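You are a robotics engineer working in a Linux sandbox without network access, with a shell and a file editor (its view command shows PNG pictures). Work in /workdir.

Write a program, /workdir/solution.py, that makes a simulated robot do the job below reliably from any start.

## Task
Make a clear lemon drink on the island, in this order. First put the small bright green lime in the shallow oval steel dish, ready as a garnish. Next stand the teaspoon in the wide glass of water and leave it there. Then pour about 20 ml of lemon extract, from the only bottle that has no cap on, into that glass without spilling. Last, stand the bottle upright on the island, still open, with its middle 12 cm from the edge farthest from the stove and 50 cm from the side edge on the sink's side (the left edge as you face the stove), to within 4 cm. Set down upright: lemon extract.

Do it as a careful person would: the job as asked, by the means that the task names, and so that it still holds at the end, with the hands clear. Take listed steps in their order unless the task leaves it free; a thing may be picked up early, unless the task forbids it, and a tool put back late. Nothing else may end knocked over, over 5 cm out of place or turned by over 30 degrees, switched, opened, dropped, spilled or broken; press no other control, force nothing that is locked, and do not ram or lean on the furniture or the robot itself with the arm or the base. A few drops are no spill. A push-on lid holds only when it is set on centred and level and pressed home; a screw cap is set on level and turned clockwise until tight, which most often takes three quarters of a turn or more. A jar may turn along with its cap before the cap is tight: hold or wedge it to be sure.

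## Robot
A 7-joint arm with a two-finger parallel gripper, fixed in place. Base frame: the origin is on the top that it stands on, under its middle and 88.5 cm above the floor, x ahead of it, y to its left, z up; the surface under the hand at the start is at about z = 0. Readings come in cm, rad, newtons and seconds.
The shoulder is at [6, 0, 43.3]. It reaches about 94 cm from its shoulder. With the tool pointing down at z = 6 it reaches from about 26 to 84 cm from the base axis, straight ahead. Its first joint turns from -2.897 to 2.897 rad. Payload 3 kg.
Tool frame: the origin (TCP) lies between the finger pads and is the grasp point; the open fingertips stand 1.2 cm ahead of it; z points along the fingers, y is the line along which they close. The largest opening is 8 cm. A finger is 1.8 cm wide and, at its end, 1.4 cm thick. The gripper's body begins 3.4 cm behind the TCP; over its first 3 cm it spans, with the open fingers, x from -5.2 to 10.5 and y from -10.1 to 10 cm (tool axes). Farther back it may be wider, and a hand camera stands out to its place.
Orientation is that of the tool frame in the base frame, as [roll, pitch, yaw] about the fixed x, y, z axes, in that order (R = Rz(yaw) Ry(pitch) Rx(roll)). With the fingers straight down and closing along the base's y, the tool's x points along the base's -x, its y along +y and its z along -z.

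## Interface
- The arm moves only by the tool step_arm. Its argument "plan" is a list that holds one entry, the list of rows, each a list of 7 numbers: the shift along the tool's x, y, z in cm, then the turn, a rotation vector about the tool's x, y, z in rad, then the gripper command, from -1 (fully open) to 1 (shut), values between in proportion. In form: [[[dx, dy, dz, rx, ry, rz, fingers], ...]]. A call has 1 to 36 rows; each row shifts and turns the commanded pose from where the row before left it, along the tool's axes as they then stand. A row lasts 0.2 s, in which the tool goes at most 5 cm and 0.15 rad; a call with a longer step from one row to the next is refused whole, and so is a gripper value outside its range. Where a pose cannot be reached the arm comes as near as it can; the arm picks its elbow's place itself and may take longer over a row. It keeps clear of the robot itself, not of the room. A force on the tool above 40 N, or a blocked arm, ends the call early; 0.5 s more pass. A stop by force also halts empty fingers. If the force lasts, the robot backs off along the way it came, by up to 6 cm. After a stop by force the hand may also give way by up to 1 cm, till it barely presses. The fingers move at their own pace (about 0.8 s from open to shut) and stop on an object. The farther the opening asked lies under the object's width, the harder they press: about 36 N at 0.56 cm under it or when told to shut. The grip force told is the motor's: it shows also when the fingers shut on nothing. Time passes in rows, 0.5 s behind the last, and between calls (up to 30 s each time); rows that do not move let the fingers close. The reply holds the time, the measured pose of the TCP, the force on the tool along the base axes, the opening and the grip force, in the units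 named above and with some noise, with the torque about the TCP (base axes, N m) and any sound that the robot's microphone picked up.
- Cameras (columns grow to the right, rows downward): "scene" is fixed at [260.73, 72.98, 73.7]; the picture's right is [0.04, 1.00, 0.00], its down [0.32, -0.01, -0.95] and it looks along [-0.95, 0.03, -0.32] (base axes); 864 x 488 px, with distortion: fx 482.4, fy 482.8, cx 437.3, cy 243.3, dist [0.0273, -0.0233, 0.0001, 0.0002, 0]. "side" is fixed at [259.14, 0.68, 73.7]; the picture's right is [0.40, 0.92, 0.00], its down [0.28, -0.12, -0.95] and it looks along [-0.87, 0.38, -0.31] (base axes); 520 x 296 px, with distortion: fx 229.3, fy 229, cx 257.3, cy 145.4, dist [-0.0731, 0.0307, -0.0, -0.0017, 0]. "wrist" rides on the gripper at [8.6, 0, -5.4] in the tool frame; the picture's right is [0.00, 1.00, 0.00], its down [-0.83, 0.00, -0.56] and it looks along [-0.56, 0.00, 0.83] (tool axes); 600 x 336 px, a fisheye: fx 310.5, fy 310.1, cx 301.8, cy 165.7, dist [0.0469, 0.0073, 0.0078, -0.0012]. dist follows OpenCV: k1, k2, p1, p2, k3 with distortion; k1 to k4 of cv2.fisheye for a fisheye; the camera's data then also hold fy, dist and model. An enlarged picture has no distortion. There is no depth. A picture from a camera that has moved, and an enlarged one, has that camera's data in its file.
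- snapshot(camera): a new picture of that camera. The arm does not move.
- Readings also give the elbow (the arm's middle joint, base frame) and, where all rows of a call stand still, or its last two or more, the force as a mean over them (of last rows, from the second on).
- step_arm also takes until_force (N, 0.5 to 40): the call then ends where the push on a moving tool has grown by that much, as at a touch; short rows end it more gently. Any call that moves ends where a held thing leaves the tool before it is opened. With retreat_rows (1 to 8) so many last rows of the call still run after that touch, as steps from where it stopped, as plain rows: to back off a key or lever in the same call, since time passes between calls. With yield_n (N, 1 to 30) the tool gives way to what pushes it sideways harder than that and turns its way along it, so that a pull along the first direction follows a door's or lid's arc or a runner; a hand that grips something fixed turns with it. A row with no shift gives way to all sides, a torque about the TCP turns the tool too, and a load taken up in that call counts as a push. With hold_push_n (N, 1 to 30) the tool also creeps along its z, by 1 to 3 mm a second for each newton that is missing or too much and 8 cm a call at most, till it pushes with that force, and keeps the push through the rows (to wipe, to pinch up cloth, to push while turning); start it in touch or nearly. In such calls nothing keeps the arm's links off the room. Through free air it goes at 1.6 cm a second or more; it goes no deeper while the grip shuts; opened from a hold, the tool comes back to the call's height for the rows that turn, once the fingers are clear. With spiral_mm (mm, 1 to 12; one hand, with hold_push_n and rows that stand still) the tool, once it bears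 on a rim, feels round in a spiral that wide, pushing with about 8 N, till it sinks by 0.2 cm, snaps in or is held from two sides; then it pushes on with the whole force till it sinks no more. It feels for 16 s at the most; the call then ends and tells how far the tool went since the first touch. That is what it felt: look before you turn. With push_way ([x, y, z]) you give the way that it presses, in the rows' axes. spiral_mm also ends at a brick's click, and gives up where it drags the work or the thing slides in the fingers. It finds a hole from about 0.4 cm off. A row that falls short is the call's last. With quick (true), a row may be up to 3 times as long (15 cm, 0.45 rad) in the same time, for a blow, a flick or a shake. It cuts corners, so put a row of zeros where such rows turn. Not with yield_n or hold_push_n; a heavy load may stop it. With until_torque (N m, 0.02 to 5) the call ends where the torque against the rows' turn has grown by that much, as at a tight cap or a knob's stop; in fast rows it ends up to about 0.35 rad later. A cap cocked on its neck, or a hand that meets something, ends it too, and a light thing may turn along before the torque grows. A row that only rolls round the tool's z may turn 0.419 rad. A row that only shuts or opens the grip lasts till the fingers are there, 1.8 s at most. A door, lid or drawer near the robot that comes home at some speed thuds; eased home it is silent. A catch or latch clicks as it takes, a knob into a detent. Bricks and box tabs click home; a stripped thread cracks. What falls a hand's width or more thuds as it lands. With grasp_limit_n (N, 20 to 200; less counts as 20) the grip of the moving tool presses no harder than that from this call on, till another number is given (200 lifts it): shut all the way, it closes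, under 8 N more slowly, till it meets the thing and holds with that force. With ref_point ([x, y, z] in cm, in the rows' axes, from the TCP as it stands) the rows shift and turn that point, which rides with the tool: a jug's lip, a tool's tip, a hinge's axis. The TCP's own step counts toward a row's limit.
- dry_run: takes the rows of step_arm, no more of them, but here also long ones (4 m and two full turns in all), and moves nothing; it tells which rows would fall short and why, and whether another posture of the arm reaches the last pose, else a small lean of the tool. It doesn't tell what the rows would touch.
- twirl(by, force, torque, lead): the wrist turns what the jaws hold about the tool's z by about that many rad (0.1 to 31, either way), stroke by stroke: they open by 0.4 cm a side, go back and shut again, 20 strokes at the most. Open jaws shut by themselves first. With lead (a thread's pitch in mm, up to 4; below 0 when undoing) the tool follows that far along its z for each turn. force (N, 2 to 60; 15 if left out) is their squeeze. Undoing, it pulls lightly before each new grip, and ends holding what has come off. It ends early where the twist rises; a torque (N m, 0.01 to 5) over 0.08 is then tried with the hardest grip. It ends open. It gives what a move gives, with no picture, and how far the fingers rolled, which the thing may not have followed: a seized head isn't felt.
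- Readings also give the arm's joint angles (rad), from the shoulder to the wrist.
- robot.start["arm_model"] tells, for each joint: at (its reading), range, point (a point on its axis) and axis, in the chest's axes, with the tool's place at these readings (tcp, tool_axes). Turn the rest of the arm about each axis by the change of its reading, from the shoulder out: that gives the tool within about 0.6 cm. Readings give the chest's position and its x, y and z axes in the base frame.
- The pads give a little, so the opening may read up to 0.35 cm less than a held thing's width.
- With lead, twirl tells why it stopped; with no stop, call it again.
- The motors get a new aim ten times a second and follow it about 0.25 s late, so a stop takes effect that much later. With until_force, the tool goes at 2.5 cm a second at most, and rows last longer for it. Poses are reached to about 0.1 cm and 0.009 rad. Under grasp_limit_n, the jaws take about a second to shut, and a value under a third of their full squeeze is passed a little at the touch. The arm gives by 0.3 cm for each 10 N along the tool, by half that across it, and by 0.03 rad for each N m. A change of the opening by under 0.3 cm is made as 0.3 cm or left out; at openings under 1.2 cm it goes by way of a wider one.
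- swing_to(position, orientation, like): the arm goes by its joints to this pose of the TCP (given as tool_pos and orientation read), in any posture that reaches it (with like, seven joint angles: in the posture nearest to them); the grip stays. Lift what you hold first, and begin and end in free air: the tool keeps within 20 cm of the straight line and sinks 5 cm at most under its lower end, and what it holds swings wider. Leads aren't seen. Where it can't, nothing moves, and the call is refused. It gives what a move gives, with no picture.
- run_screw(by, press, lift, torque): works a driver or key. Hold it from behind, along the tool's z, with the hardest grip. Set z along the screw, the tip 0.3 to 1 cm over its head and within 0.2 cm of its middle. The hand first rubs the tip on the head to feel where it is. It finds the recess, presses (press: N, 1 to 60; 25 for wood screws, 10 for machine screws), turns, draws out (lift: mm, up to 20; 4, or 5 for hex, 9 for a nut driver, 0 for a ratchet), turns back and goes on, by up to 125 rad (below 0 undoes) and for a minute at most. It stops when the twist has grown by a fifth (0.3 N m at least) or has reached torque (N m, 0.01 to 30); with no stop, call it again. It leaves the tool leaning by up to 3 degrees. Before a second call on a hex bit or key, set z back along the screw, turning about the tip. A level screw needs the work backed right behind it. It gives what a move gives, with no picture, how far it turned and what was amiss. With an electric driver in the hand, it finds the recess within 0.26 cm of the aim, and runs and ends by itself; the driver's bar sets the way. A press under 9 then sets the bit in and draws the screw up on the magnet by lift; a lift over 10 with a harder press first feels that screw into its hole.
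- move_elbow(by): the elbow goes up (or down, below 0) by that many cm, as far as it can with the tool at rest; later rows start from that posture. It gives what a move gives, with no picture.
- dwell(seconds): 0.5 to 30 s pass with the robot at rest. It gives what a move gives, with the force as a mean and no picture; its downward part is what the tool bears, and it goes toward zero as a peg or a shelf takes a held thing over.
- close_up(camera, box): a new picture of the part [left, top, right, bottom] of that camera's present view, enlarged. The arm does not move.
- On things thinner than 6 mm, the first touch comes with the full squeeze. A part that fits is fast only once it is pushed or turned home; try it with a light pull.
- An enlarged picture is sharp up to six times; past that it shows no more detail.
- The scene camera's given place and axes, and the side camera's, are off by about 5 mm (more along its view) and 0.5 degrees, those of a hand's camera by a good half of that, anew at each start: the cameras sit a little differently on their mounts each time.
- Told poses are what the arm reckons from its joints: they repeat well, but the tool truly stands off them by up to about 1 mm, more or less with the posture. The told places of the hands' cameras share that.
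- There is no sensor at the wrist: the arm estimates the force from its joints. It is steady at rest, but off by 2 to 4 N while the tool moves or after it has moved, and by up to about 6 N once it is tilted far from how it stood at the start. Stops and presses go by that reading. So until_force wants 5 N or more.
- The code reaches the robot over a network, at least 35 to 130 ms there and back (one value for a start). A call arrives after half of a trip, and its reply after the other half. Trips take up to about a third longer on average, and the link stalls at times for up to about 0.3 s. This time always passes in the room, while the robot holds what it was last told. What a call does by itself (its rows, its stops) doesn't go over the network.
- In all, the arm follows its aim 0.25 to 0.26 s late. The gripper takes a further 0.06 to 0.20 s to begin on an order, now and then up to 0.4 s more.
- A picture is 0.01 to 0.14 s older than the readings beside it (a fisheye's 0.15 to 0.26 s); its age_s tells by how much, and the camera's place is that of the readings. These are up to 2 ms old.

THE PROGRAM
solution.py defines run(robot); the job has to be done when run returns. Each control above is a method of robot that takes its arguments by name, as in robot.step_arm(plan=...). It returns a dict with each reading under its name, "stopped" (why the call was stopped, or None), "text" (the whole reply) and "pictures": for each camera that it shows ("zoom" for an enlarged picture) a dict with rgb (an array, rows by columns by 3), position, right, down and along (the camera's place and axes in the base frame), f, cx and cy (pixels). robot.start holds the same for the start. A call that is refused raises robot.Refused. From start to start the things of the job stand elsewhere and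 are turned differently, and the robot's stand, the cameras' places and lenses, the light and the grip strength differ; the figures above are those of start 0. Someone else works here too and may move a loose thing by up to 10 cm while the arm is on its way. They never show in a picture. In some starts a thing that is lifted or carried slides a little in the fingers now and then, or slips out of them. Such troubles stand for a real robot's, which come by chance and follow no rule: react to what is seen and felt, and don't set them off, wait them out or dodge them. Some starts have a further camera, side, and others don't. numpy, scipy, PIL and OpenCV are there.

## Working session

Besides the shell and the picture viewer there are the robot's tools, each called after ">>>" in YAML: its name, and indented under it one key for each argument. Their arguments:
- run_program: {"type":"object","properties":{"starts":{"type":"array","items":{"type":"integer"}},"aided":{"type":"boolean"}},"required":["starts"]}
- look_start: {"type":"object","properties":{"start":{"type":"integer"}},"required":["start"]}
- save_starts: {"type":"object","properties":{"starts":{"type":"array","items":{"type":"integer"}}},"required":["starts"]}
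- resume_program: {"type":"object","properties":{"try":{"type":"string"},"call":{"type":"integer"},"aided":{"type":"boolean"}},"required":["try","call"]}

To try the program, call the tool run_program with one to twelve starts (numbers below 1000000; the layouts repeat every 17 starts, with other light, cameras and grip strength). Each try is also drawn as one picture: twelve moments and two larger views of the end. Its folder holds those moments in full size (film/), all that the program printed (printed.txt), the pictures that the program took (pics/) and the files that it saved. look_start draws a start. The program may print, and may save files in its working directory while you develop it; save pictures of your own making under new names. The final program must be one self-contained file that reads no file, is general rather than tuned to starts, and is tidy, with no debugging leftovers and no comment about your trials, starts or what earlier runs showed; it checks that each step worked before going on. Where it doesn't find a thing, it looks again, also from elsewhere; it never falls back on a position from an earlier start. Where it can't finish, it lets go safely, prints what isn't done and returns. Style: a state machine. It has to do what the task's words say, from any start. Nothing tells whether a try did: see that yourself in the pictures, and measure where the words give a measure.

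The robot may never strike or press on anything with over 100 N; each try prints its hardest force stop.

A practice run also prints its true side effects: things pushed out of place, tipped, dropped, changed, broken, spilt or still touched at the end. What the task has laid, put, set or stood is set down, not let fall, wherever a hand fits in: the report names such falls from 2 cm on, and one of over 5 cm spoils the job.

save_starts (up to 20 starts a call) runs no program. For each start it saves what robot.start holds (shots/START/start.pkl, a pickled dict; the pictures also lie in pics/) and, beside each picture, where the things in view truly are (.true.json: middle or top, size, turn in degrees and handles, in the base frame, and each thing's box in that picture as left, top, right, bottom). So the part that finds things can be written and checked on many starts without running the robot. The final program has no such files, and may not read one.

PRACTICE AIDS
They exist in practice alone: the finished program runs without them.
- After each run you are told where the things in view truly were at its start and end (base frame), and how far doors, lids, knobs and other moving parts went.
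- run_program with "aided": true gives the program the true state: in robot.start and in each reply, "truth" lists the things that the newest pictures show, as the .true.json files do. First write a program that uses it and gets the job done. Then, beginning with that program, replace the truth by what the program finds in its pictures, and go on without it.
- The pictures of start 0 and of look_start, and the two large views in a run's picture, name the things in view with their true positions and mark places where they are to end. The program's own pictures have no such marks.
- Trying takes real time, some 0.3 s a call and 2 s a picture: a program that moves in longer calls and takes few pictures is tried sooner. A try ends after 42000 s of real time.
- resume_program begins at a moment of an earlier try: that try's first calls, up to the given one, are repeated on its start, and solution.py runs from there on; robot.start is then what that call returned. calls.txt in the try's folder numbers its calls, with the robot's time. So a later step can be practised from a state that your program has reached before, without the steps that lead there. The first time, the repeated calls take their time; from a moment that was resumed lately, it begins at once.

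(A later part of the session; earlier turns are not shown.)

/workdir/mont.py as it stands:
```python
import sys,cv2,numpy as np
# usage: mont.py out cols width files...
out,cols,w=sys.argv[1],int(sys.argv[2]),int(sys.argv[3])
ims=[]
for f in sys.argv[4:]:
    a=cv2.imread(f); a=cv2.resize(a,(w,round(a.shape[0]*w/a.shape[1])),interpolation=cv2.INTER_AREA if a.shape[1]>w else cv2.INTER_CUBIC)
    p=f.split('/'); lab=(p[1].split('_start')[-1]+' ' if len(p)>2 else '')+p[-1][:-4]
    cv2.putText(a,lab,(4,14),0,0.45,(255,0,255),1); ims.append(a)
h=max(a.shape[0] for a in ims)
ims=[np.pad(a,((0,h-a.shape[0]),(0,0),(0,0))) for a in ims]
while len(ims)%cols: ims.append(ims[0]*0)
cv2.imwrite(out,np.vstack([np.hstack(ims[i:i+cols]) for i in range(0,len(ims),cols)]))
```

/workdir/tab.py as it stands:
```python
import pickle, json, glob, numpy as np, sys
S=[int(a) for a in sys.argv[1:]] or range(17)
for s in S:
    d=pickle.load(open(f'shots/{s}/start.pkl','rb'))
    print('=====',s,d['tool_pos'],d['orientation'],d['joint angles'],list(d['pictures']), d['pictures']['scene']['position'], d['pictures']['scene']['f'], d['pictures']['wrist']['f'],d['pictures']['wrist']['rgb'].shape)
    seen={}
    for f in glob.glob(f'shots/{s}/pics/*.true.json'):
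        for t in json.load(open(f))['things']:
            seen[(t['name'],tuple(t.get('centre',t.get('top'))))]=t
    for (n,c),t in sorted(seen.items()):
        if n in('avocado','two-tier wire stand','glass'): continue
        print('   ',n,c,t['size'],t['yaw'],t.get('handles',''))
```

```bash
cd /workdir; cat src/d_plan.py; cat dev/base.py; python3 tab.py
```

```text
# ---------------------------------------------------------------- keeping clear

HAND_BALLS = np.array(
    [(0, y, -5.5, 2.15) for y in np.linspace(-8.2, 8.2, 11)]
    + [(0, y, -8.0, 3.0) for y in np.linspace(-7.4, 7.4, 7)]
    + [(x, y, -4.4, 1.0) for x in (-1, 1) for y in (-9.3, 9.3)]
    + [(0, 0, z, 4.9) for z in (-14, -17.5, -21, -25)]
    + [(-3.5, 0, -6.0, 2.1), (-3.5, 0, -8.0, 2.1), (8.9, 0, -5.7, 2.4), (6.0, 0, -8.0, 1.3),
       (-4.2, -4.2, -13.0, 3.0), (0, 8.0, -11.5, 2.0)])


def finger_balls(opening):
    return np.array([(0, side * (opening / 2 + out), z, radius) for side in (-1, 1)
                     for out, z, radius in ((0.7, 0.3, 0.95), (1.3, -1.2, 1.1), (1.7, -2.6, 1.2))])


class World:
    """Where the things of the job are, and how far any point is from what stands on the island."""

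    def __init__(self):
        self.things = {}
        self.field = None

    def cylinders(self, name):
        """Upright cylinders (x, y, radius, top) that cover a thing."""
        xy, angle, _ = self.things[name]
        along = bearing(angle)[:2]
        if name == "lime":
            return [(*xy, 2.7, LIME_HEIGHT + DISH_FLOOR)]
        if name == "dish":
            return [(*(xy + k * along), radius, DISH_HEIGHT) for k, radius in ((-3, 3.7), (0, 4.55), (3, 3.7))]
        if name == "spoon":
            return [(*(xy + k * along), 1.5 if k > 3 else 0.8, 1.4) for k in np.linspace(-6.2, 5.6, 9)]
        if name == "standing spoon":
            xy = self.things["glass"].xy
            return [(x, y, 0.7, z + 0.5) for x, y, z in handle_line(xy, angle, 0.55, np.linspace(-1, 4.2, 5))]
        if name == "glass":
            return [(*xy, GLASS_RADIUS, GLASS_HEIGHT)]
        return [(*xy, BOTTLE_RADIUS, BOTTLE_SHOULDER + 0.5), (*xy, NECK_RADIUS + 0.1, BOTTLE_HEIGHT)]

    def map(self, views, grid):
        self.grid = grid
        self.heights = height_map(views, grid, [c for name in self.things for c in self.cylinders(name)])
        levels = np.arange(0, 32, grid.cell)[:, None, None]
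        free = levels >= np.pad(self.heights, 1)
        self.field = ndimage.distance_transform_edt(free, sampling=grid.cell).astype(np.float32) - grid.cell / 2

    def distance(self, points, ignore=()):
        if self.field is None:
            return points[..., 2] - TALLEST
        cells = np.stack([points[..., 2], points[..., 1] - self.grid.low[1], points[..., 0] - self.grid.low[0]])
        cells = cells / self.grid.cell + np.reshape([0, 1, 1], (3,) + (1,) * (points.ndim - 1))
        inside = np.clip(cells.T, 0, np.array(self.field.shape) - 1).T
        nearest = np.hypot(ndimage.map_coordinates(self.field, inside, order=1),
                           np.linalg.norm(cells - inside, axis=0) * self.grid.cell)
        nearest[ndimage.map_coordinates(self.field, inside, order=0) < 0] = -0.5
        for name in set(self.things) - set(ignore):
            for x, y, radius, top in self.cylinders(name):
                out, over = np.hypot(points[..., 0] - x, points[..., 1] - y) - radius, points[..., 2] - top
                gap = np.hypot(np.maximum(out, 0), np.maximum(over, 0)) + np.minimum(np.maximum(out, over), 0)
                nearest = np.minimum(nearest, gap)
        return nearest


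# One way to do a step: what it costs as such, its legs, and what the step needs to know of it.
Option = namedtuple("Option", "cost legs detail", defaults=(None,))
Plan = namedtuple("Plan", "cost legs detail posture gap")


class Planner:
    """Picks among options the one that the arm runs easily and with room to spare."""

    BATCH = 40

    def __init__(self, arm, world):
        self.arm, self.world = arm, world

    @staticmethod
    def crowding(gap):
        return 0.5 * np.maximum(3.0 - gap, 0) + 4 * np.maximum(1.5 - gap, 0) + 20 * np.maximum(0.6 - gap, 0)

    def hand_gap(self, places, frames, opening, target, receiver):
        """Least room round the hand. It may touch the target; what it holds may near the receiver."""
        def gap(balls, ignore):
            centres = places[:, None] + balls[:, :3] @ frames.transpose(0, 2, 1)
            return self.world.distance(centres, ignore) - balls[:, 3], centres[..., 2] - balls[:, 3]

        room, height = gap(HAND_BALLS, [target])
        gaps = [room.min(), height.min() + 0.8]
        low = [name for name in ("dish", "spoon") if name == receiver]
        gaps.append(gap(finger_balls(opening), [target, *low])[0].min() + 0.5)
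        if self.arm.load:
            gaps.append(gap(self.arm.load.balls, [target, receiver])[0].min() + 0.5)
        return min(gaps)

    def arm_cost(self, paths, swung):
        """Follows the paths with the arm's model; gives their costs and first postures."""
        model = self.arm.kinematics
        longest = max(len(places) for places, _ in paths)
        places, frames = (np.array([part[np.minimum(np.arange(longest), len(part) - 1)] for part in parts])
                          for parts in zip(*paths))
        first = model.natural(places[:, 0], frames[:, 0]) if swung else np.tile(self.arm.joints, (len(paths), 1))
        q, strain, miss, gap = first, 0, 0, np.inf
        for k in range(longest):
            q, missed, J = model.solve(q, places[:, k], frames[:, k], 3, relax=0.02)
            _, _, points, axes = model.forward(q)
            elbow, wrist, aside = points[:, 3], points[:, 5], axes[:, 5]
            centres = np.stack([wrist, wrist + 7 * aside, 0.7 * wrist + 0.3 * elbow + 6 * aside,
                                0.4 * wrist + 0.6 * elbow, elbow], 1)
            room = np.minimum(self.world.distance(centres), centres[..., 2]) - [6, 5.5, 5, 6.5, 9]
            strain, miss = np.maximum(strain, model.strain(q, J)), np.maximum(miss, missed)
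            gap = np.minimum(gap, room.min(1) - 1.0)
        return np.where(miss < 0.4, strain + self.crowding(gap), np.inf), first

    def rank(self, options, target=None, receiver=None, opening=None, swung=False):
        """The best few plans. If swung, the arm is free to take any posture at the first leg's end."""
        options = sorted(options, key=lambda option: option.cost)
        opening = self.arm.opening if opening is None else opening
        plans, waiting = [], []
        while True:
            best = plans[0].cost if plans else np.inf
            for option in options[:4 * self.BATCH]:
                if option.cost < best:
                    start = option.legs[0] if swung else self.arm.pose
                    gap = self.hand_gap(*trace(start, option.legs, 1.5, 0.12), opening, target, receiver)
                    if gap > -0.5:
                        waiting.append((option.cost + self.crowding(gap), gap, start, option))
            del options[:4 * self.BATCH]
            waiting = sorted((entry for entry in waiting if entry[0] < best), key=lambda entry: entry[0])
            if not waiting and not (options and options[0].cost < best):
                return plans[:6]
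            batch, waiting = waiting[:self.BATCH], waiting[self.BATCH:]
            if batch:
                costs, postures = self.arm_cost([trace(start, option.legs, 5.0, 0.25)
                                                 for _, _, start, option in batch], swung)
                plans += [Plan(cost + extra, option.legs, option.detail, posture, gap)
                          for (cost, gap, _, option), extra, posture in zip(batch, costs, postures) if extra < np.inf]
                plans.sort(key=lambda plan: plan.cost)

    def choose(self, options, what, **context):
        """The best plan that the robot, too, finds in reach from where it stands."""
        for plan in self.rank(options, **context):
            if self.arm.reaches(plan.legs):
                return plan
        raise Trouble(f"no clear way to {what}")


import math, time, pickle, json
import numpy as np, cv2
from scipy.spatial.transform import Rotation as Rot

def rotv(v): return Rot.from_rotvec(np.asarray(v,float)).as_matrix()
def logr(R): return Rot.from_matrix(R).as_rotvec()
def tool_frame(heading, pitch, roll=0.0):
    """z points along heading, pitch below the horizontal; x (camera side) is up/back"""
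    h=np.array([math.cos(heading),math.sin(heading),0.]); up=np.array([0,0,1.])
    z=h*math.cos(pitch)-up*math.sin(pitch); x=h*math.sin(pitch)+up*math.cos(pitch)
    R=np.column_stack([x,np.cross(z,x),z])
    return R@rotv([0,0,roll])
class Arm:
    def __init__(s,robot):
        s.r=robot; s.take(robot.start); s.grip=-1.0; s.cp=s.p.copy(); s.cR=s.R.copy()
    def take(s,rep):
        s.rep=rep; s.p=np.array(rep['tool_pos'],float); s.R=Rot.from_euler('xyz',rep['orientation']).as_matrix(); s.q=np.array(rep['joint angles'])
        return rep
    def rows(s,poses,grip):
        p,R=s.cp,s.cR; out=[]
        for P,Q in poses:
            out.append([*map(float,R.T@(P-p)),*map(float,logr(R.T@Q)),grip]); p,R=P,Q
        return out
    def follow(s,poses,**kw):
        for i in range(0,len(poses),36):
            part=poses[i:i+36]
            rep=s.take(s.r.step_arm(plan=[s.rows(part,s.grip)],**kw))
            s.cp,s.cR=part[-1]
            if rep['stopped'] or np.linalg.norm(s.p-s.cp)>0.6:
                print('stopped',rep['stopped'],s.p,s.cp); s.cp,s.cR=s.p.copy(),s.R.copy(); return rep
        return rep
    def line(s,p,R=None,step=4.0,turn=0.14,**kw):
        p=np.array(p,float); R=s.cR if R is None else R
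        w=logr(R@s.cR.T); n=max(1,math.ceil(max(np.linalg.norm(p-s.cp)/step,np.linalg.norm(w)/turn)))
        return s.follow([(s.cp+(p-s.cp)*k/n,rotv(w*k/n)@s.cR) for k in range(1,n+1)],**kw)
    def fingers(s,width,n=1,**kw):
        s.grip=float(np.clip(1-width/4,-1,1)); return s.follow([(s.cp,s.cR)]*n,**kw)
def truth(rep,name):
    t=rep['truth']
    for x in (t['things'] if isinstance(t,dict) else t):
        if x['name']==name: return x
def zoom(robot,P,half,cam='scene'):
    c=robot.start['pictures'][cam]; d=np.asarray(P)-c['position']; z=d@c['along']; u=c['cx']+c['f']*(d@c['right'])/z; v=c['cy']+c['f']*(d@c['down'])/z; h=half*c['f']/z
    H,W=c['rgb'].shape[:2]
    return robot.close_up(camera=cam,box=[int(max(0,u-h)),int(max(0,v-h)),int(min(W,u+h)),int(min(H,v+h))])['pictures']['zoom']
D=math.radians
np.set_printoptions(precision=2,suppress=True,linewidth=160)
===== 0 [32.57, -36.39, 34.38] [3.14, -0.002, 3.14] [-0.934, -0.166, -0.007, 2.505, -0.002, 0.805, -0.937] ['scene', 'wrist', 'side'] [260.73  72.98  73.7 ] 482.4 310.5 (336, 600, 3)
    banana bunch (21.8, -11.5, 5.0) [15.8, 19.5, 10.1] 0.0 
    island top (48.1, -27.5, 0.0) [116.0, 92.0] 0.0 
    lemon extract bottle (0.7, -60.0, 5.4) [4.8, 4.8, 10.7] 75.0 
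    lime (40.8, -44.6, 2.3) [5.9, 4.8, 4.6] -50.0 
    steel spoon rest (49.7, -65.0, 0.9) [13.4, 9.1, 1.8] -180.0 
    tasting glass (23.0, -49.9, 4.6) [7.8, 7.6, 9.2] -145.0 
    teaspoon (61.1, -48.1, 0.7) [14.0, 2.9, 1.4] -18.0 [[59.2, -47.5, 0.7]]
    vanilla extract bottle (10.5, -46.2, 5.4) [4.8, 4.8, 10.7] -3.0 
    vanilla extract bottle cap (10.5, -46.2, 10.3) [2.8, 2.8, 1.4] -3.0 
===== 1 [3.44, -38.77, 32.76] [-3.142, 0.0, 3.141] [-1.634, -0.323, -0.002, 2.712, -0.002, 0.752, -1.635] ['scene', 'wrist', 'side'] [  55.07 -135.93   67.96] 560.2 310.5 (336, 600, 3)
    lemon extract bottle (1.0, -60.8, 5.4) [4.8, 4.8, 10.7] 121.0 
    lemon extract bottle cap (-5.0, -55.0, 0.7) [2.8, 2.8, 1.4] 0.0 
    lime (41.4, -44.1, 2.3) [5.9, 4.8, 4.6] 167.0 
    mint extract bottle (2.5, -37.0, 5.4) [4.8, 4.8, 10.7] 6.0 
    mint extract bottle cap (2.5, -37.0, 10.3) [2.8, 2.8, 1.4] 6.0 
    steel spoon rest (71.1, -53.1, 0.9) [13.4, 9.1, 1.8] 96.0 
    tasting glass (13.6, -46.3, 4.6) [7.8, 7.6, 9.2] -89.0 
    teaspoon (51.1, -44.7, 0.7) [14.0, 2.9, 1.4] -113.0 [[51.9, -42.9, 0.7]]
    vanilla extract bottle (10.5, -36.2, 5.4) [4.8, 4.8, 10.7] -3.0 
    vanilla extract bottle cap (10.5, -36.2, 10.3) [2.8, 2.8, 1.4] -3.0 
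===== 2 [43.3, -4.74, 34.64] [-3.138, -0.002, -3.14] [-0.12, -0.403, -0.005, 2.728, -0.009, 0.819, -0.12] ['scene', 'wrist', 'side'] [ -61.43 -150.28  119.96] 594.8 310.5 (336, 600, 3)
    island top (48.1, -7.5, 0.0) [116.0, 92.0] 0.0 
    lemon extract bottle (1.4, -40.1, 5.4) [4.8, 4.8, 10.7] -47.0 
    lime (31.6, -46.3, 2.3) [5.9, 4.8, 4.6] 164.0 
    orange (35.8, 13.8, 6.0) [8.6, 8.6, 6.3] 0.0 
    steel spoon rest (75.8, -48.6, 0.9) [13.4, 9.1, 1.8] 28.0 
    tasting glass (26.2, -37.9, 4.6) [7.8, 7.6, 9.2] -89.0 
    teaspoon (47.3, -20.1, 0.7) [14.0, 2.9, 1.4] -158.0 [[49.1, -19.4, 0.7]]
===== 3 [-6.37, -42.46, 36.12] [3.14, 0.0, -3.141] [-1.836, -0.22, -0.019, 2.51, -0.005, 0.853, -1.85] ['scene', 'wrist', 'side'] [240.77 -44.91  67.45] 425.6 310.5 (336, 600, 3)
    lemon extract bottle (1.4, -57.5, 5.4) [4.8, 4.8, 10.7] 119.0 
    lemon extract bottle cap (-5.0, -55.0, 0.7) [2.8, 2.8, 1.4] 0.0 
    lime (11.7, -44.1, 2.3) [5.9, 4.8, 4.6] -119.0 
    mint extract bottle (2.5, -37.0, 5.4) [4.8, 4.8, 10.7] 6.0 
    mint extract bottle cap (2.5, -37.0, 10.3) [2.8, 2.8, 1.4] 6.0 
    steel spoon rest (69.9, -55.2, 0.9) [13.4, 9.1, 1.8] 43.0 
    tasting glass (12.1, -60.6, 4.6) [7.8, 7.6, 9.2] 159.0 
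    teaspoon (62.4, -30.4, 0.7) [14.0, 2.9, 1.4] -41.0 [[60.9, -29.1, 0.7]]
    vanilla extract bottle (10.5, -36.2, 5.4) [4.8, 4.8, 10.7] -3.0 
    vanilla extract bottle cap (10.5, -36.2, 10.3) [2.8, 2.8, 1.4] -3.0 
===== 4 [29.0, -41.55, 36.17] [-3.141, 0.0, -3.14] [-1.056, -0.126, -0.009, 2.409, -0.002, 0.859, -1.065] ['scene', 'wrist', 'side'] [  -0.56 -120.59   64.15] 447.6 310.5 (336, 600, 3)
    island top (48.1, -17.5, 0.0) [116.0, 92.0] 0.0 
    lemon extract bottle (1.7, -46.3, 5.4) [4.8, 4.8, 10.7] -38.0 
    lime (17.7, -32.2, 2.3) [5.9, 4.8, 4.6] 14.0 
    mint extract bottle (2.5, -37.0, 5.4) [4.8, 4.8, 10.7] 6.0 
    mint extract bottle cap (2.5, -37.0, 10.3) [2.8, 2.8, 1.4] 6.0 
    steel spoon rest (73.9, -52.7, 0.9) [13.4, 9.1, 1.8] -118.0 
    tasting glass (19.4, -57.6, 4.6) [7.8, 7.6, 9.2] 129.0 
    teaspoon (47.4, -35.9, 0.7) [14.0, 2.9, 1.4] 0.0 [[45.5, -35.9, 0.7]]
    vanilla extract bottle (10.5, -36.2, 5.4) [4.8, 4.8, 10.7] -3.0 
    vanilla extract bottle cap (10.5, -36.2, 10.3) [2.8, 2.8, 1.4] -3.0 
===== 5 [23.68, -37.38, 36.9] [3.141, 0.0, 3.142] [-1.121, -0.323, -0.007, 2.59, -0.003, 0.876, -1.126] ['scene', 'wrist', 'side'] [-94.37  -2.2   78.05] 576.1 310.5 (336, 600, 3)
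    island top (48.1, -7.5, 0.0) [116.0, 92.0] 0.0 
    lemon extract bottle (5.6, -49.5, 5.4) [4.8, 4.8, 10.7] 93.0 
    lime (17.6, -16.6, 2.3) [5.9, 4.8, 4.6] -9.0 
    mint extract bottle (2.5, -27.0, 5.4) [4.8, 4.8, 10.7] 6.0 
    mint extract bottle cap (2.5, -27.0, 10.3) [2.8, 2.8, 1.4] 6.0 
    steel spoon rest (80.6, -40.4, 0.9) [13.4, 9.1, 1.8] 42.0 
    tasting glass (17.3, -41.8, 4.6) [7.8, 7.6, 9.2] -142.0 
    teaspoon (46.9, -36.7, 0.7) [14.0, 2.9, 1.4] -173.0 [[48.8, -36.4, 0.7]]
    vanilla extract bottle (10.5, -26.2, 5.4) [4.8, 4.8, 10.7] -3.0 
    vanilla extract bottle cap (10.5, -26.2, 10.3) [2.8, 2.8, 1.4] -3.0 
===== 6 [11.32, -43.68, 33.82] [3.142, 0.0, -3.14] [-1.433, -0.187, -0.016, 2.545, -0.005, 0.784, -1.447] ['scene', 'wrist', 'side'] [ 159.62 -113.14   50.24] 440.1 310.5 (336, 600, 3)
    island top (48.1, -7.5, 0.0) [116.0, 92.0] 0.0 
    lemon extract bottle (2.9, -46.9, 5.4) [4.8, 4.8, 10.7] 84.0 
    lemon extract bottle cap (-5.0, -45.0, 0.7) [2.8, 2.8, 1.4] 0.0 
    lime (36.6, -49.6, 2.3) [5.9, 4.8, 4.6] -21.0 
    mint extract bottle (2.5, -27.0, 5.4) [4.8, 4.8, 10.7] 6.0 
    mint extract bottle cap (2.5, -27.0, 10.3) [2.8, 2.8, 1.4] 6.0 
    steel spoon rest (75.3, -44.8, 0.9) [13.4, 9.1, 1.8] -132.0 
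    tasting glass (17.6, -40.3, 4.6) [7.8, 7.6, 9.2] -98.0 
    teaspoon (48.4, -27.9, 0.7) [14.0, 2.9, 1.4] -129.0 [[49.6, -26.4, 0.7]]
    vanilla extract bottle (10.5, -26.2, 5.4) [4.8, 4.8, 10.7] -3.0 
    vanilla extract bottle cap (10.5, -26.2, 10.3) [2.8, 2.8, 1.4] -3.0 
===== 7 [31.7, -45.47, 35.86] [3.142, 0.0, 3.141] [-1.056, 0.012, -0.002, 2.251, 0.0, 0.876, -1.058] ['scene', 'wrist', 'side'] [ 181.1  -115.54   71.36] 435.1 310.5 (336, 600, 3)
    island top (48.1, -27.5, 0.0) [116.0, 92.0] 0.0 
    lemon extract bottle (7.4, -65.0, 5.4) [4.8, 4.8, 10.7] -42.0 
    lime (32.2, -51.5, 2.3) [5.9, 4.8, 4.6] -175.0 
    mint extract bottle (2.5, -47.0, 5.4) [4.8, 4.8, 10.7] 6.0 
    mint extract bottle cap (2.5, -47.0, 10.3) [2.8, 2.8, 1.4] 6.0 
    steel spoon rest (53.2, -62.4, 0.9) [13.4, 9.1, 1.8] 131.0 
    tasting glass (23.9, -67.9, 4.6) [7.8, 7.6, 9.2] -130.0 
    teaspoon (52.2, -47.4, 0.7) [14.0, 2.9, 1.4] -157.0 [[54.0, -46.6, 0.7]]
    vanilla extract bottle (10.5, -46.2, 5.4) [4.8, 4.8, 10.7] -3.0 
    vanilla extract bottle cap (10.5, -46.2, 10.3) [2.8, 2.8, 1.4] -3.0 
===== 8 [44.0, -20.33, 33.33] [-3.142, -0.002, 3.142] [0.358, -0.304, -0.86, 2.566, -0.321, 0.806, -0.251] ['scene', 'wrist', 'side'] [  33.61 -141.15   49.9 ] 649.9 310.5 (336, 600, 3)
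    island top (48.1, -22.5, 0.0) [116.0, 92.0] 0.0 
    lemon extract bottle (-0.3, -51.2, 5.4) [4.8, 4.8, 10.7] -5.0 
    lime (15.5, -27.4, 2.3) [5.9, 4.8, 4.6] -44.0 
    steel spoon rest (57.4, -52.4, 0.9) [13.4, 9.1, 1.8] 0.0 
    tasting glass (26.9, -53.9, 4.6) [7.8, 7.6, 9.2] -29.0 
    teaspoon (49.7, -39.2, 0.7) [14.0, 2.9, 1.4] 113.0 [[50.5, -41.0, 0.7]]
===== 9 [38.78, -29.05, 33.16] [-3.141, 0.0, 3.14] [-0.721, -0.18, -0.005, 2.557, -0.002, 0.764, -0.721] ['scene', 'wrist', 'side'] [-102.25   16.43   74.85] 484.5 310.5 (336, 600, 3)
    island top (48.1, -27.5, 0.0) [116.0, 92.0] 0.0 
    lemon extract bottle (3.5, -72.4, 5.4) [4.8, 4.8, 10.7] 164.0 
    lime (28.5, -38.4, 2.3) [5.9, 4.8, 4.6] -97.0 
    orange (35.8, -6.2, 6.0) [8.6, 8.6, 6.3] 0.0 
    steel spoon rest (62.0, -58.3, 0.9) [13.4, 9.1, 1.8] 94.0 
    tasting glass (28.3, -67.8, 4.6) [7.8, 7.6, 9.2] 126.0 
    teaspoon (43.6, -57.2, 0.7) [14.0, 2.9, 1.4] 99.0 [[43.9, -59.1, 0.7]]
===== 10 [-9.41, -46.66, 34.47] [-3.14, -0.002, -3.14] [-1.871, -0.052, -0.019, 2.374, -0.003, 0.819, -1.888] ['scene', 'wrist', 'side'] [  11.92 -136.29   45.66] 596.8 310.5 (336, 600, 3)
    lemon extract bottle (5.6, -66.6, 5.4) [4.8, 4.8, 10.7] -71.0 
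    lemon extract bottle cap (-5.0, -65.0, 0.7) [2.8, 2.8, 1.4] 0.0 
    lime (21.3, -28.3, 2.3) [5.9, 4.8, 4.6] -12.0 
    mint extract bottle (2.5, -47.0, 5.4) [4.8, 4.8, 10.7] 6.0 
    mint extract bottle cap (2.5, -47.0, 10.3) [2.8, 2.8, 1.4] 6.0 
    steel spoon rest (58.6, -52.7, 0.9) [13.4, 9.1, 1.8] 66.0 
    tasting glass (26.3, -57.3, 4.6) [7.8, 7.6, 9.2] 58.0 
    teaspoon (46.5, -44.4, 0.7) [14.0, 2.9, 1.4] -105.0 [[47.0, -42.5, 0.7]]
    vanilla extract bottle (10.5, -46.2, 5.4) [4.8, 4.8, 10.7] -3.0 
    vanilla extract bottle cap (10.5, -46.2, 10.3) [2.8, 2.8, 1.4] -3.0 
===== 11 [18.33, -36.17, 40.63] [3.141, 0.0, 3.14] [-1.216, -0.482, -0.024, 2.623, -0.014, 1.0, -1.229] ['scene', 'wrist', 'side'] [ 109.83 -142.45   51.37] 469.6 310.5 (336, 600, 3)
    island top (48.1, -22.5, 0.0) [116.0, 92.0] 0.0 
    lemon extract bottle (6.5, -51.2, 5.4) [4.8, 4.8, 10.7] 73.0 
    lime (43.2, -37.9, 2.3) [5.9, 4.8, 4.6] -46.0 
    mint extract bottle (2.5, -42.0, 5.4) [4.8, 4.8, 10.7] 6.0 
    mint extract bottle cap (2.5, -42.0, 10.3) [2.8, 2.8, 1.4] 6.0 
    steel spoon rest (62.8, -54.3, 0.9) [13.4, 9.1, 1.8] 10.0 
    tasting glass (18.9, -45.8, 4.6) [7.8, 7.6, 9.2] -79.0 
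    teaspoon (56.4, -38.8, 0.7) [14.0, 2.9, 1.4] 72.0 [[55.8, -40.6, 0.7]]
    vanilla extract bottle (10.5, -41.2, 5.4) [4.8, 4.8, 10.7] -3.0 
    vanilla extract bottle cap (10.5, -41.2, 10.3) [2.8, 2.8, 1.4] -3.0 
===== 12 [20.72, -44.68, 33.52] [-3.142, 0.0, -3.141] [-1.253, -0.094, 0.0, 2.449, 0.0, 0.787, -1.253] ['scene', 'wrist', 'side'] [ -27.36 -142.86   51.57] 649.9 310.5 (336, 600, 3)
    island top (48.1, -7.5, 0.0) [116.0, 92.0] 0.0 
    lemon extract bottle (7.7, -42.2, 5.4) [4.8, 4.8, 10.7] -84.0 
    lemon extract bottle cap (-5.0, -45.0, 0.7) [2.8, 2.8, 1.4] 0.0 
    lime (21.4, -22.7, 2.3) [5.9, 4.8, 4.6] -95.0 
    mint extract bottle (2.5, -27.0, 5.4) [4.8, 4.8, 10.7] 6.0 
    mint extract bottle cap (2.5, -27.0, 10.3) [2.8, 2.8, 1.4] 6.0 
    steel spoon rest (72.2, -51.4, 0.9) [13.4, 9.1, 1.8] -171.0 
    tasting glass (26.1, -45.4, 4.6) [7.8, 7.6, 9.2] 134.0 
    teaspoon (67.6, -34.6, 0.7) [14.0, 2.9, 1.4] 167.0 [[69.5, -35.0, 0.7]]
    vanilla extract bottle (10.5, -26.2, 5.4) [4.8, 4.8, 10.7] -3.0 
    vanilla extract bottle cap (10.5, -26.2, 10.3) [2.8, 2.8, 1.4] -3.0 
===== 13 [44.31, -19.77, 38.28] [-3.142, 0.0, 3.141] [0.068, -0.335, -0.534, 2.513, -0.209, 0.93, -0.314] ['scene', 'wrist', 'side'] [   9.01 -135.03   49.45] 550.6 310.5 (336, 600, 3)
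    island top (48.1, -27.5, 0.0) [116.0, 92.0] 0.0 
    lemon extract bottle (7.7, -72.7, 5.4) [4.8, 4.8, 10.7] -119.0 
    lime (15.8, -60.7, 2.3) [5.9, 4.8, 4.6] 96.0 
    orange (35.8, -6.2, 6.0) [8.6, 8.6, 6.3] 0.0 
    steel spoon rest (54.5, -65.1, 0.9) [13.4, 9.1, 1.8] 128.0 
    tasting glass (29.4, -67.2, 4.6) [7.8, 7.6, 9.2] 86.0 
    teaspoon (78.8, -32.5, 0.7) [14.0, 2.9, 1.4] -32.0 [[77.2, -31.5, 0.7]]
===== 14 [37.61, -28.21, 36.98] [-3.141, 0.0, 3.142] [-0.728, -0.291, -0.002, 2.559, 0.0, 0.876, -0.728] ['scene', 'wrist', 'side'] [   0.63 -124.33   73.02] 424.7 310.5 (336, 600, 3)
    island top (48.1, -22.5, 0.0) [116.0, 92.0] 0.0 
    lemon extract bottle (0.8, -66.5, 5.4) [4.8, 4.8, 10.7] 45.0 
    lime (31.9, -47.1, 2.3) [5.9, 4.8, 4.6] -136.0 
    steel spoon rest (67.7, -56.3, 0.9) [13.4, 9.1, 1.8] 99.0 
    tasting glass (28.1, -57.8, 4.6) [7.8, 7.6, 9.2] 105.0 
    teaspoon (49.8, -42.8, 0.7) [14.0, 2.9, 1.4] -58.0 [[48.8, -41.2, 0.7]]
    vanilla extract bottle cap (10.5, -41.2, 10.3) [2.8, 2.8, 1.4] -3.0 
===== 15 [51.95, -6.79, 42.14] [-3.142, 0.002, 3.141] [-0.094, -0.237, -0.051, 2.36, -0.014, 1.016, -0.136] ['scene', 'wrist', 'side'] [236.51 -52.75  75.88] 436.2 310.5 (336, 600, 3)
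    island top (48.1, -22.5, 0.0) [116.0, 92.0] 0.0 
    lemon extract bottle (4.5, -53.3, 5.4) [4.8, 4.8, 10.7] -150.0 
    lime (30.9, -40.4, 2.3) [5.9, 4.8, 4.6] 159.0 
    orange (47.6, 6.1, 5.9) [9.6, 9.6, 6.3] 0.0 
    orange (54.4, 0.9, 6.0) [8.0, 7.9, 6.5] 0.0 
    orange (58.8, 5.8, 5.7) [6.2, 6.2, 5.9] 0.0 
    orange (63.4, 0.5, 6.1) [9.6, 9.5, 6.7] 0.0 
    steel spoon rest (44.7, -44.1, 0.9) [13.4, 9.1, 1.8] -133.0 
    tasting glass (27.3, -53.4, 4.6) [7.8, 7.6, 9.2] 54.0 
    teaspoon (80.6, -26.0, 0.7) [14.0, 2.9, 1.4] 33.0 [[79.0, -27.1, 0.7]]
===== 16 [8.03, -38.02, 33.59] [-3.142, 0.0, 3.141] [-1.501, -0.367, -0.017, 2.728, -0.009, 0.78, -1.51] ['scene', 'wrist', 'side'] [ 182.32 -139.16   62.32] 539.4 310.5 (336, 600, 3)
    lemon extract bottle (2.5, -50.2, 5.4) [4.8, 4.8, 10.7] -53.0 
    lemon extract bottle cap (-5.0, -45.0, 0.7) [2.8, 2.8, 1.4] 0.0 
    lime (31.5, -48.8, 2.3) [5.9, 4.8, 4.6] -89.0 
    mint extract bottle (2.5, -27.0, 5.4) [4.8, 4.8, 10.7] 6.0 
    mint extract bottle cap (2.5, -27.0, 10.3) [2.8, 2.8, 1.4] 6.0 
    steel spoon rest (75.5, -44.8, 0.9) [13.4, 9.1, 1.8] 113.0 
    tasting glass (15.2, -41.1, 4.6) [7.8, 7.6, 9.2] 77.0 
    teaspoon (52.1, -23.3, 0.7) [14.0, 2.9, 1.4] -175.0 [[54.0, -23.1, 0.7]]
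    vanilla extract bottle (10.5, -26.2, 5.4) [4.8, 4.8, 10.7] -3.0 
    vanilla extract bottle cap (10.5, -26.2, 10.3) [2.8, 2.8, 1.4] -3.0 
```

View /workdir/runs/003_start8/film.png

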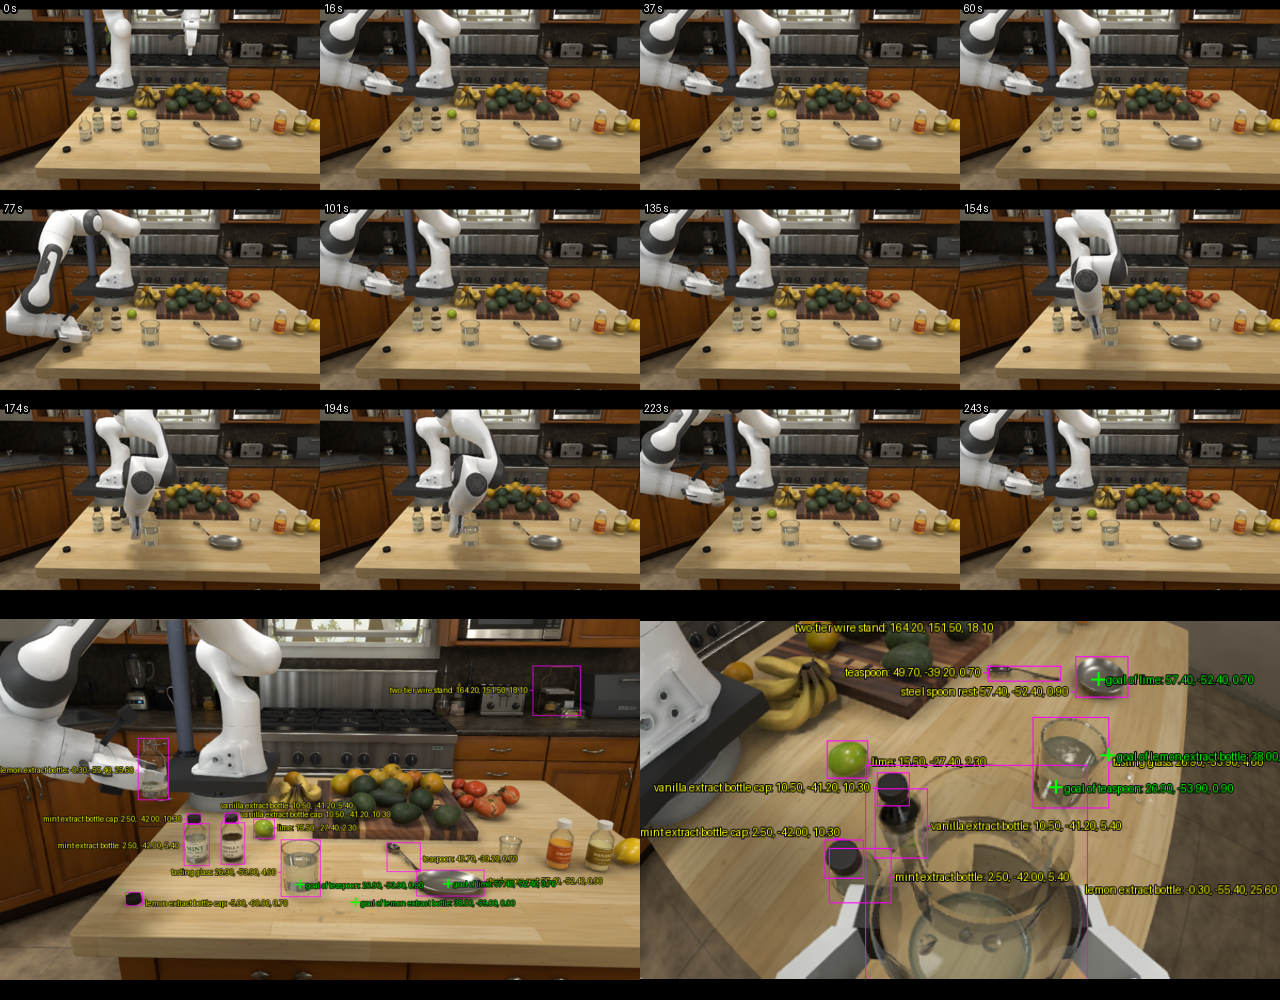

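```bash
cd /workdir; ls runs/003_start8 runs/003_start8/pics | head -80; cat t4.py; cat dev/consts.py; cat dev/cam.py; sed -n 1,60p runs/003_start8/printed.txt | cut -c1-220
```

```text
runs/003_start8:
calls.txt
film
film.png
pics
printed.txt
solution.py

runs/003_start8/pics:
000_scene.json
000_scene.png
000_side.json
000_side.png
000_wrist.json
000_wrist.png
030_wrist.json
030_wrist.png
034_wrist.json
034_wrist.png
035_zoom.json
035_zoom.png
062_zoom.json
062_zoom.png
067_zoom.json
067_zoom.png
068_wrist.json
068_wrist.png
071_zoom.json
071_zoom.png
072_wrist.json
072_wrist.png
076_zoom.json
076_zoom.png
077_wrist.json
077_wrist.png
080_zoom.json
080_zoom.png
081_wrist.json
081_wrist.png
085_zoom.json
085_zoom.png
086_wrist.json
086_wrist.png
089_zoom.json
089_zoom.png
090_wrist.json
090_wrist.png
094_zoom.json
094_zoom.png
095_wrist.json
095_wrist.png
098_zoom.json
098_zoom.png
099_wrist.json
099_wrist.png
103_zoom.json
103_zoom.png
import sys,glob; sys.path.insert(0,'dev')
from lib import *
L={int(f.split('start')[1].split('/')[0]):pickle.load(open(f,'rb')) for f in glob.glob('runs/00[45]_*/log.pkl')}
N={'lime':find_lime,'steel spoon rest':find_dish,'teaspoon':find_spoon,'tasting glass':find_glass,'lemon extract bottle':find_bottle}
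ims=[]
for s in sorted(L):
    T={t['name']:t for c in L[s].values() for t in c['truth']}
    t0=time.time(); V=[mkview(L[s][f's{i}']) for i in range(8)]
    isl=find_island(V[:4]); y0=T['vanilla extract bottle']['centre'][1]+18.7
    for v in V: v.compare_with_wood(isl)
    g=Grid(isl.corner,isl.corner+[112,62],0.2); o=f"{s:2d} isl {isl.corner-[0,y0]} {np.degrees(isl.axes[0,1]):.1f}"
    for n,f in N.items():
        r=f(V,g); e=r.xy-T[n]['centre'][:2]; da=(np.degrees(r.angle)-T[n]['yaw']+180)%360-180
        if n!='teaspoon': da=(da+90)%180-90
        o+=f" | {e[0]:.1f},{e[1]:.1f} {da if r.angle else 0:.0f} s{r.score:.2f}"
    print(o,round(time.time()-t0,1))
    if s not in (5,12,13,3): continue
    H=cv2.resize(height_map(V,Grid(isl.corner,isl.corner+[112,62],0.5)),g.x.shape[::-1],interpolation=0)
    if s in (5,12,13,3): ims.append(np.hstack([np.repeat((np.clip(blend(V,'shade',g.at(4))/3+0.9,0,1)*255).astype(np.uint8)[...,None],3,2),cv2.applyColorMap((H*18).astype(np.uint8),cv2.COLORMAP_TURBO)[...,::-1]])[::-1][:300,:1100])
save('v/m.png',np.vstack(ims))
from collections import namedtuple
rotation=rotv
LIME_HEIGHT=4.6; DISH_AXES=(6.7,4.55); DISH_HEIGHT=1.8; GLASS_HEIGHT=9.2; GLASS_RADIUS=3.88; BOTTLE_HEIGHT=10.7
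def box_corners(lo,hi): return np.array([[x,y,z] for x in (lo[0],hi[0]) for y in (lo[1],hi[1]) for z in (lo[2],hi[2])])
def mkview(c,w=8.0):
    # tool pose from camera
    al,dn,rt=c['along'],c['down'],c['right']
    x=-0.56*al-0.83*dn; z=0.83*al-0.56*dn; R=np.column_stack([x,rt,z]); p=c['position']-R@[8.6,0,-5.4]
    hid=[]
    for s in (-1,1):
        for lo,hi in (((-1.2,w/2-0.2,-1.2),(1.1,w/2+1.6,1.4)),((-1.3,w/2+0.2,-3.4),(1.2,w/2+2.8,-0.8))):
            hid.append(p+(box_corners(lo,hi)*[1,s,1])@R.T)
    return View(c,hid)
TALLEST=12.5; DISAGREE=0.22
def project(c,P):
    d=np.asarray(P,float)-c['position']; x,y,z=d@c['right'],d@c['down'],d@c['along']
    if c.get('model')=='fisheye':
        r=np.hypot(x,y)+1e-9; t=np.arctan2(r,z); k=c['dist']; t2=np.minimum(t*t,2.5)
        s=t*(1+t2*(k[0]+t2*(k[1]+t2*(k[2]+t2*k[3]))))/r; x,y=x*s,y*s
    else:
        z=np.maximum(z,1e-3); x,y=x/z,y/z
        if c.get('dist') is not None:
            k=c['dist']; r2=x*x+y*y; s=1+r2*(k[0]+r2*(k[1]+r2*k[4]))
            x,y=x*s+2*k[2]*x*y+k[3]*(r2+2*x*x),y*s+k[2]*(r2+2*y*y)+2*k[3]*x*y
    return np.stack([c['cx']+c['f']*x,c['cy']+c.get('fy',c['f'])*y],-1)
def load(path):
    path=path[:-4] if path.endswith('.png') else path
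    c=json.load(open(path+'.json')); c={k:(np.array(v) if isinstance(v,list) else v) for k,v in c.items()}
    c['rgb']=cv2.imread(path+'.png')[...,::-1].copy(); return c
def sample(img,uv):
    uv=np.asarray(uv,np.float32); sh=uv.shape[:-1]; u=uv.reshape(-1,2); n=len(u); m=-n%1000
    u=np.vstack([u,np.zeros((m,2),np.float32)]).reshape(-1,1000,2)
    o=cv2.remap(img,u,None,cv2.INTER_LINEAR,borderMode=cv2.BORDER_REPLICATE)
    return o.reshape((-1,)+img.shape[2:])[:n].reshape(sh+img.shape[2:])
def circ(c,r,z,n=200):
    t=np.linspace(0,2*np.pi,n,endpoint=False); return np.stack([c[0]+r*np.cos(t),c[1]+r*np.sin(t),np.full(n,z)],1)
def draw(img,c,P,col=(255,0,255),s=1):
    for u in (project(c,P)+0.5)*s-0.5:
        if 0<=u[0]<img.shape[1]-1 and 0<=u[1]<img.shape[0]-1: img[int(round(u[1])),int(round(u[0]))]=col
def save(n,img): cv2.imwrite(n,np.ascontiguousarray(img[...,::-1]))
clock: 4.5
tool_pos: [-0.33, -55.21, 30.02]
orientation: [3.138, -1.22, 0.527]
ft_force: [0.3, -0.9, -1.0]
torque: [0.31, 0.2, 0.02]
opening: 8.01
gripper_force: 0.1
joint angles: [-1.951, 0.777, 0.009, 1.426, 0.686, 1.969, 0.579]
elbow: [-4.3, -26.1, 60.11]
chest position: [0.02, -0.01, 43.29]
chest axes: [[1.0, -0.0001, 0.0], [0.0001, 1.0, 0.0], [0.0, 0.0, 1.0]]
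empty [0.8, 0.34, -1.57] [0.36, 0.07, -1.25] [0.08, 0.08, -0.14] [0.17, 0.04, 0.01] [-1.929, 0.864, -0.016, 1.407, 0.686, 1.925, 0.529]
empty [-0.15, 0.72, -2.48] [-0.48, 0.42, -0.86] [0.31, -0.05, -0.36] [0.18, 0.07, -0.03] [-1.943, 0.864, 0.003, 1.407, 0.675, 1.92, 0.536]
empty [-1.01, -0.5, -0.35] [-0.66, -0.86, -1.94] [0.22, 0.19, -0.15] [0.33, -0.04, 0.05] [-1.934, 0.864, -0.009, 1.405, 0.682, 1.925, 0.536]
clock: 76.8
tool_pos: [-0.23, -51.17, 4.78]
orientation: [-3.133, -1.225, 0.515]
ft_force: [-0.3, 1.5, -2.1]
mean force: [-0.16, 1.47, -2.04]
torque: [0.2, 0.0, -0.26]
opening: 4.56
gripper_force: 45.4
joint angles: [-1.939, 1.216, -0.007, 1.323, 0.639, 1.71, 0.365]
elbow: [-5.8, -30.29, 46.51]
joints allow a turn about the tool's z of: [1.745, -4.538]
chest position: [0.02, -0.01, 43.29]
chest axes: [[1.0, 0.0, 0.0], [0.0, 1.0, 0.0], [0.0, 0.0, 1.0]]
full [-0.44, -3.05, -2.74] [-0.13, -0.5, -1.89] [0.29, 0.14, -0.01] [0.26, 0.21, 0.13] [-1.943, 0.866, 0.003, 1.407, 0.675, 1.918, 0.539]
full [0.5, -0.64, -1.75] [1.67, -0.66, -2.46] [0.1, 0.14, -0.17] [0.23, 0.2, 0.11] [-1.932, 0.864, -0.012, 1.407, 0.682, 1.923, 0.534]
full [-1.01, -1.17, -2.75] [1.72, -0.67, -1.02] [0.36, 0.04, -0.11] [0.15, 0.33, 0.14] [-1.925, 0.866, -0.023, 1.403, 0.689, 1.929, 0.527]
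66 154.2 None [] ['elbow', "joints allow a turn about the tool's z of", 'chest position', 'chest axes', 'truth', 'pictures'] [-2.4, -0.9, -3.3]
[-2.48, -0.93, -3.33] 157.9
72 159.8 None [] ['elbow', "joints allow a turn about the tool's z of", 'chest position', 'chest axes', 'truth', 'pictures'] [0.6, 1.0, -3.6]
[0.57, 0.99, -3.59] 163.6
76 165.0 None [] ['elbow', "joints allow a turn about the tool's z of", 'chest position', 'chest axes', 'truth', 'pictures'] [-1.3, -0.3, -2.4]
[-1.34, -0.31, -2.34] 168.8
80 170.2 None [] ['elbow', "joints allow a turn about the tool's z of", 'chest position', 'chest axes', 'truth', 'pictures'] [-1.4, 0.3, -2.8]
[-1.42, 0.26, -2.78] 174.0
83 175.2 None [] ['elbow', "joints allow a turn about the tool's z of", 'chest position', 'chest axes', 'truth', 'pictures'] [0.1, -0.7, -3.8]
[0.25, -0.64, -3.84] 179.0
86 180.2 None [] ['elbow', "joints allow a turn about the tool's z of", 'chest position', 'chest axes', 'truth', 'pictures'] [-2.0, -1.7, -5.1]
[-2.08, -1.65, -5.07] 184.0
89 185.2 None [] ['elbow', "joints allow a turn about the tool's z of", 'chest position', 'chest axes', 'truth', 'pictures'] [-1.2, 0.5, -5.1]
[-1.9, 0.87, -4.84] 189.0
92 190.4 None [] ['elbow', "joints allow a turn about the tool's z of", 'chest position', 'chest axes', 'truth', 'pictures'] [-2.3, 0.2, -2.5]
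[-2.35, 0.19, -2.58] 194.2
after [0.57, -1.19, -2.97] [1.19, -0.85, -2.78] [0.34, 0.02, 0.01] [0.19, 0.06, 0.28] [-1.934, 0.874, -0.009, 1.389, 0.682, 1.929, 0.536]
after [2.08, -2.31, -2.55] [1.88, 0.24, -1.72] [0.3, 0.22, 0.09] [0.18, 0.16, 0.11] [-1.944, 0.871, 0.005, 1.395, 0.674, 1.923, 0.539]
```

```bash
cd /workdir; cat runs/003_start8/solution.py | sed -n '/^def run/,$p'; python3 mont.py v/m.png 3 520 runs/003_start8/pics/0{68,77,86,95,99}_wrist.png runs/003_start8/pics/104_wrist.png runs/003_start8/pics/0{67,89,98}_zoom.png; ls runs/002_start8/pics runs/004_start0/pics
```

```text
def run(robot):
    a=Arm(robot)
    b=np.array(truth(robot.start,'lemon extract bottle')['centre']); g=np.array(truth(robot.start,'tasting glass')['centre'])
    R=tool_frame(D(30),D(20))
    W=np.array([b[0],b[1]-4,25.])
    r=a.take(robot.swing_to(position=[b[0],b[1]-4,30.],orientation=list(Rot.from_matrix(R).as_euler('xyz')),like=[-1.96,1.0,0.02,1.33,0.62,1.7,0.37])); a.cp,a.cR=a.p.copy(),a.R.copy(); print(r['text'])
    def weigh(tag):
        a.line(W-[0,0,3],R); a.line(W,R,step=1); r=robot.dwell(seconds=8); f1=r['mean force']; t1=r['torque']
        a.line(W+[0,0,3],R); a.line(W,R,step=1); r=robot.dwell(seconds=8); print(tag,f1,r['mean force'],t1,r['torque'],r['joint angles'])
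    weigh('empty'); weigh('empty'); a.line(W+[10,-5,5],tool_frame(D(10),D(40))); weigh('empty')
    G=np.array([b[0],b[1],4.8]); pre=G-7*R[:,2]
    a.line([*pre[:2],25],R); a.line(pre); robot.snapshot(camera='wrist'); a.line(G,step=1.5); r=a.fingers(0,n=4); print(r['text']); robot.snapshot(camera='wrist'); zoom(robot,G,14)
    a.line(G+[0,0,15],step=2); weigh('full'); weigh('full'); a.line(W+[10,-5,5],tool_frame(D(10),D(20))); weigh('full')
    zoom(robot,g,6)
    # pour
    h=D(45); az=D(0); R0=tool_frame(h,D(20)); d=np.array([math.cos(az),math.sin(az),0]); ax=np.cross([0,0,1],d)
    lip=np.array([0,0,10.7-4.8])+1.15*d
    def pose(t):
        T=rotv(ax*D(t)); zl=np.interp(t,[0,45,65,80],[22,17,12.5,11.3]); L=np.array([g[0],g[1],zl])-1.0*d
        return L-T@lip,T@R0
    a.line(*pose(0),step=3)
    a.follow([pose(t) for t in np.arange(3,61,3)])
    t0=60
    for t in (66,72,76,80,83,86,89,92):
        r=a.follow([pose(x) for x in np.arange(t0+1,t+0.5,1)]); t0=t
        print(t,r['clock'],r['stopped'],[l for l in r['text'].split('\n') if 'sound' in l or 'hear' in l],list(r)[10:],r['ft_force'])
        zoom(robot,g+[-3,0,4],9); robot.snapshot(camera='wrist'); r=robot.dwell(seconds=3); print(r['mean force'],r['clock'])
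    a.follow([pose(t) for t in np.arange(t0-4,-1,-4)]); zoom(robot,g,6)
    weigh('after');weigh('after')
runs/002_start8/pics:
000_scene.json
000_scene.png
000_side.json
000_side.png
000_wrist.json
000_wrist.png
003_zoom.json
003_zoom.png
008_zoom.json
008_zoom.png
009_zoom.json
009_zoom.png
010_zoom.json
010_zoom.png
014_wrist.json
014_wrist.png
015_zoom.json
015_zoom.png

runs/004_start0/pics:
000_scene.json
000_scene.png
000_side.json
000_side.png
000_wrist.json
000_wrist.png
002_wrist.json
002_wrist.png
004_wrist.json
004_wrist.png
006_wrist.json
006_wrist.png
009_wrist.json
009_wrist.png
011_wrist.json
011_wrist.png
013_wrist.json
013_wrist.png
016_wrist.json
016_wrist.png
018_wrist.json
018_wrist.png
020_wrist.json
020_wrist.png
023_wrist.json
023_wrist.png
025_wrist.json
025_wrist.png
027_wrist.json
027_wrist.png[ WARN:0@0.069] global loadsave.cpp:275 findDecoder imread_('runs/003_start8/pics/104_wrist.png'): can't open/read file: check file path/integrity
Traceback (most recent call last):
  File "/workdir/mont.py", line 6, in <module>
    a=cv2.imread(f); a=cv2.resize(a,(w,round(a.shape[0]*w/a.shape[1])),interpolation=cv2.INTER_AREA if a.shape[1]>w else cv2.INTER_CUBIC)
                                             ^^^^^^^
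AttributeError: 'NoneType' object has no attribute 'shape'
```

View /workdir/v/m.png

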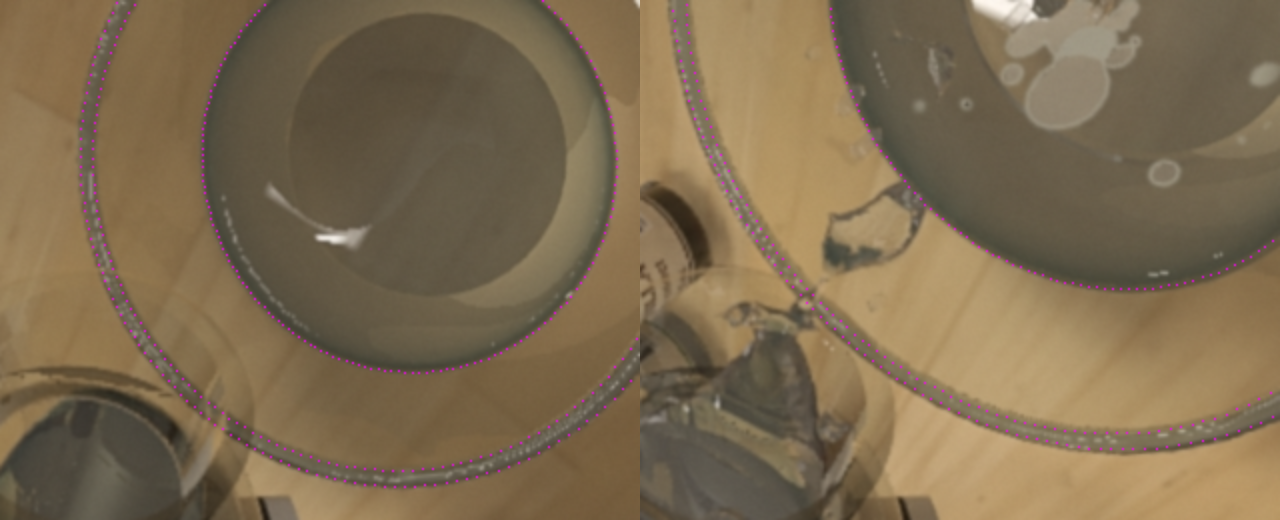

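```bash
cd /workdir; ls runs/003_start8/pics/*.png | xargs -n1 basename | tr '\n' ' '; python3 mont.py v/m.png 3 500 runs/003_start8/pics/0{34,68,77,86,95,99}_wrist.png runs/003_start8/pics/0{67,89,98}_zoom.png
```

```text
000_scene.png 000_side.png 000_wrist.png 030_wrist.png 034_wrist.png 035_zoom.png 062_zoom.png 067_zoom.png 068_wrist.png 071_zoom.png 072_wrist.png 076_zoom.png 077_wrist.png 080_zoom.png 081_wrist.png 085_zoom.png 086_wrist.png 089_zoom.png 090_wrist.png 094_zoom.png 095_wrist.png 098_zoom.png 099_wrist.png 103_zoom.png 
```

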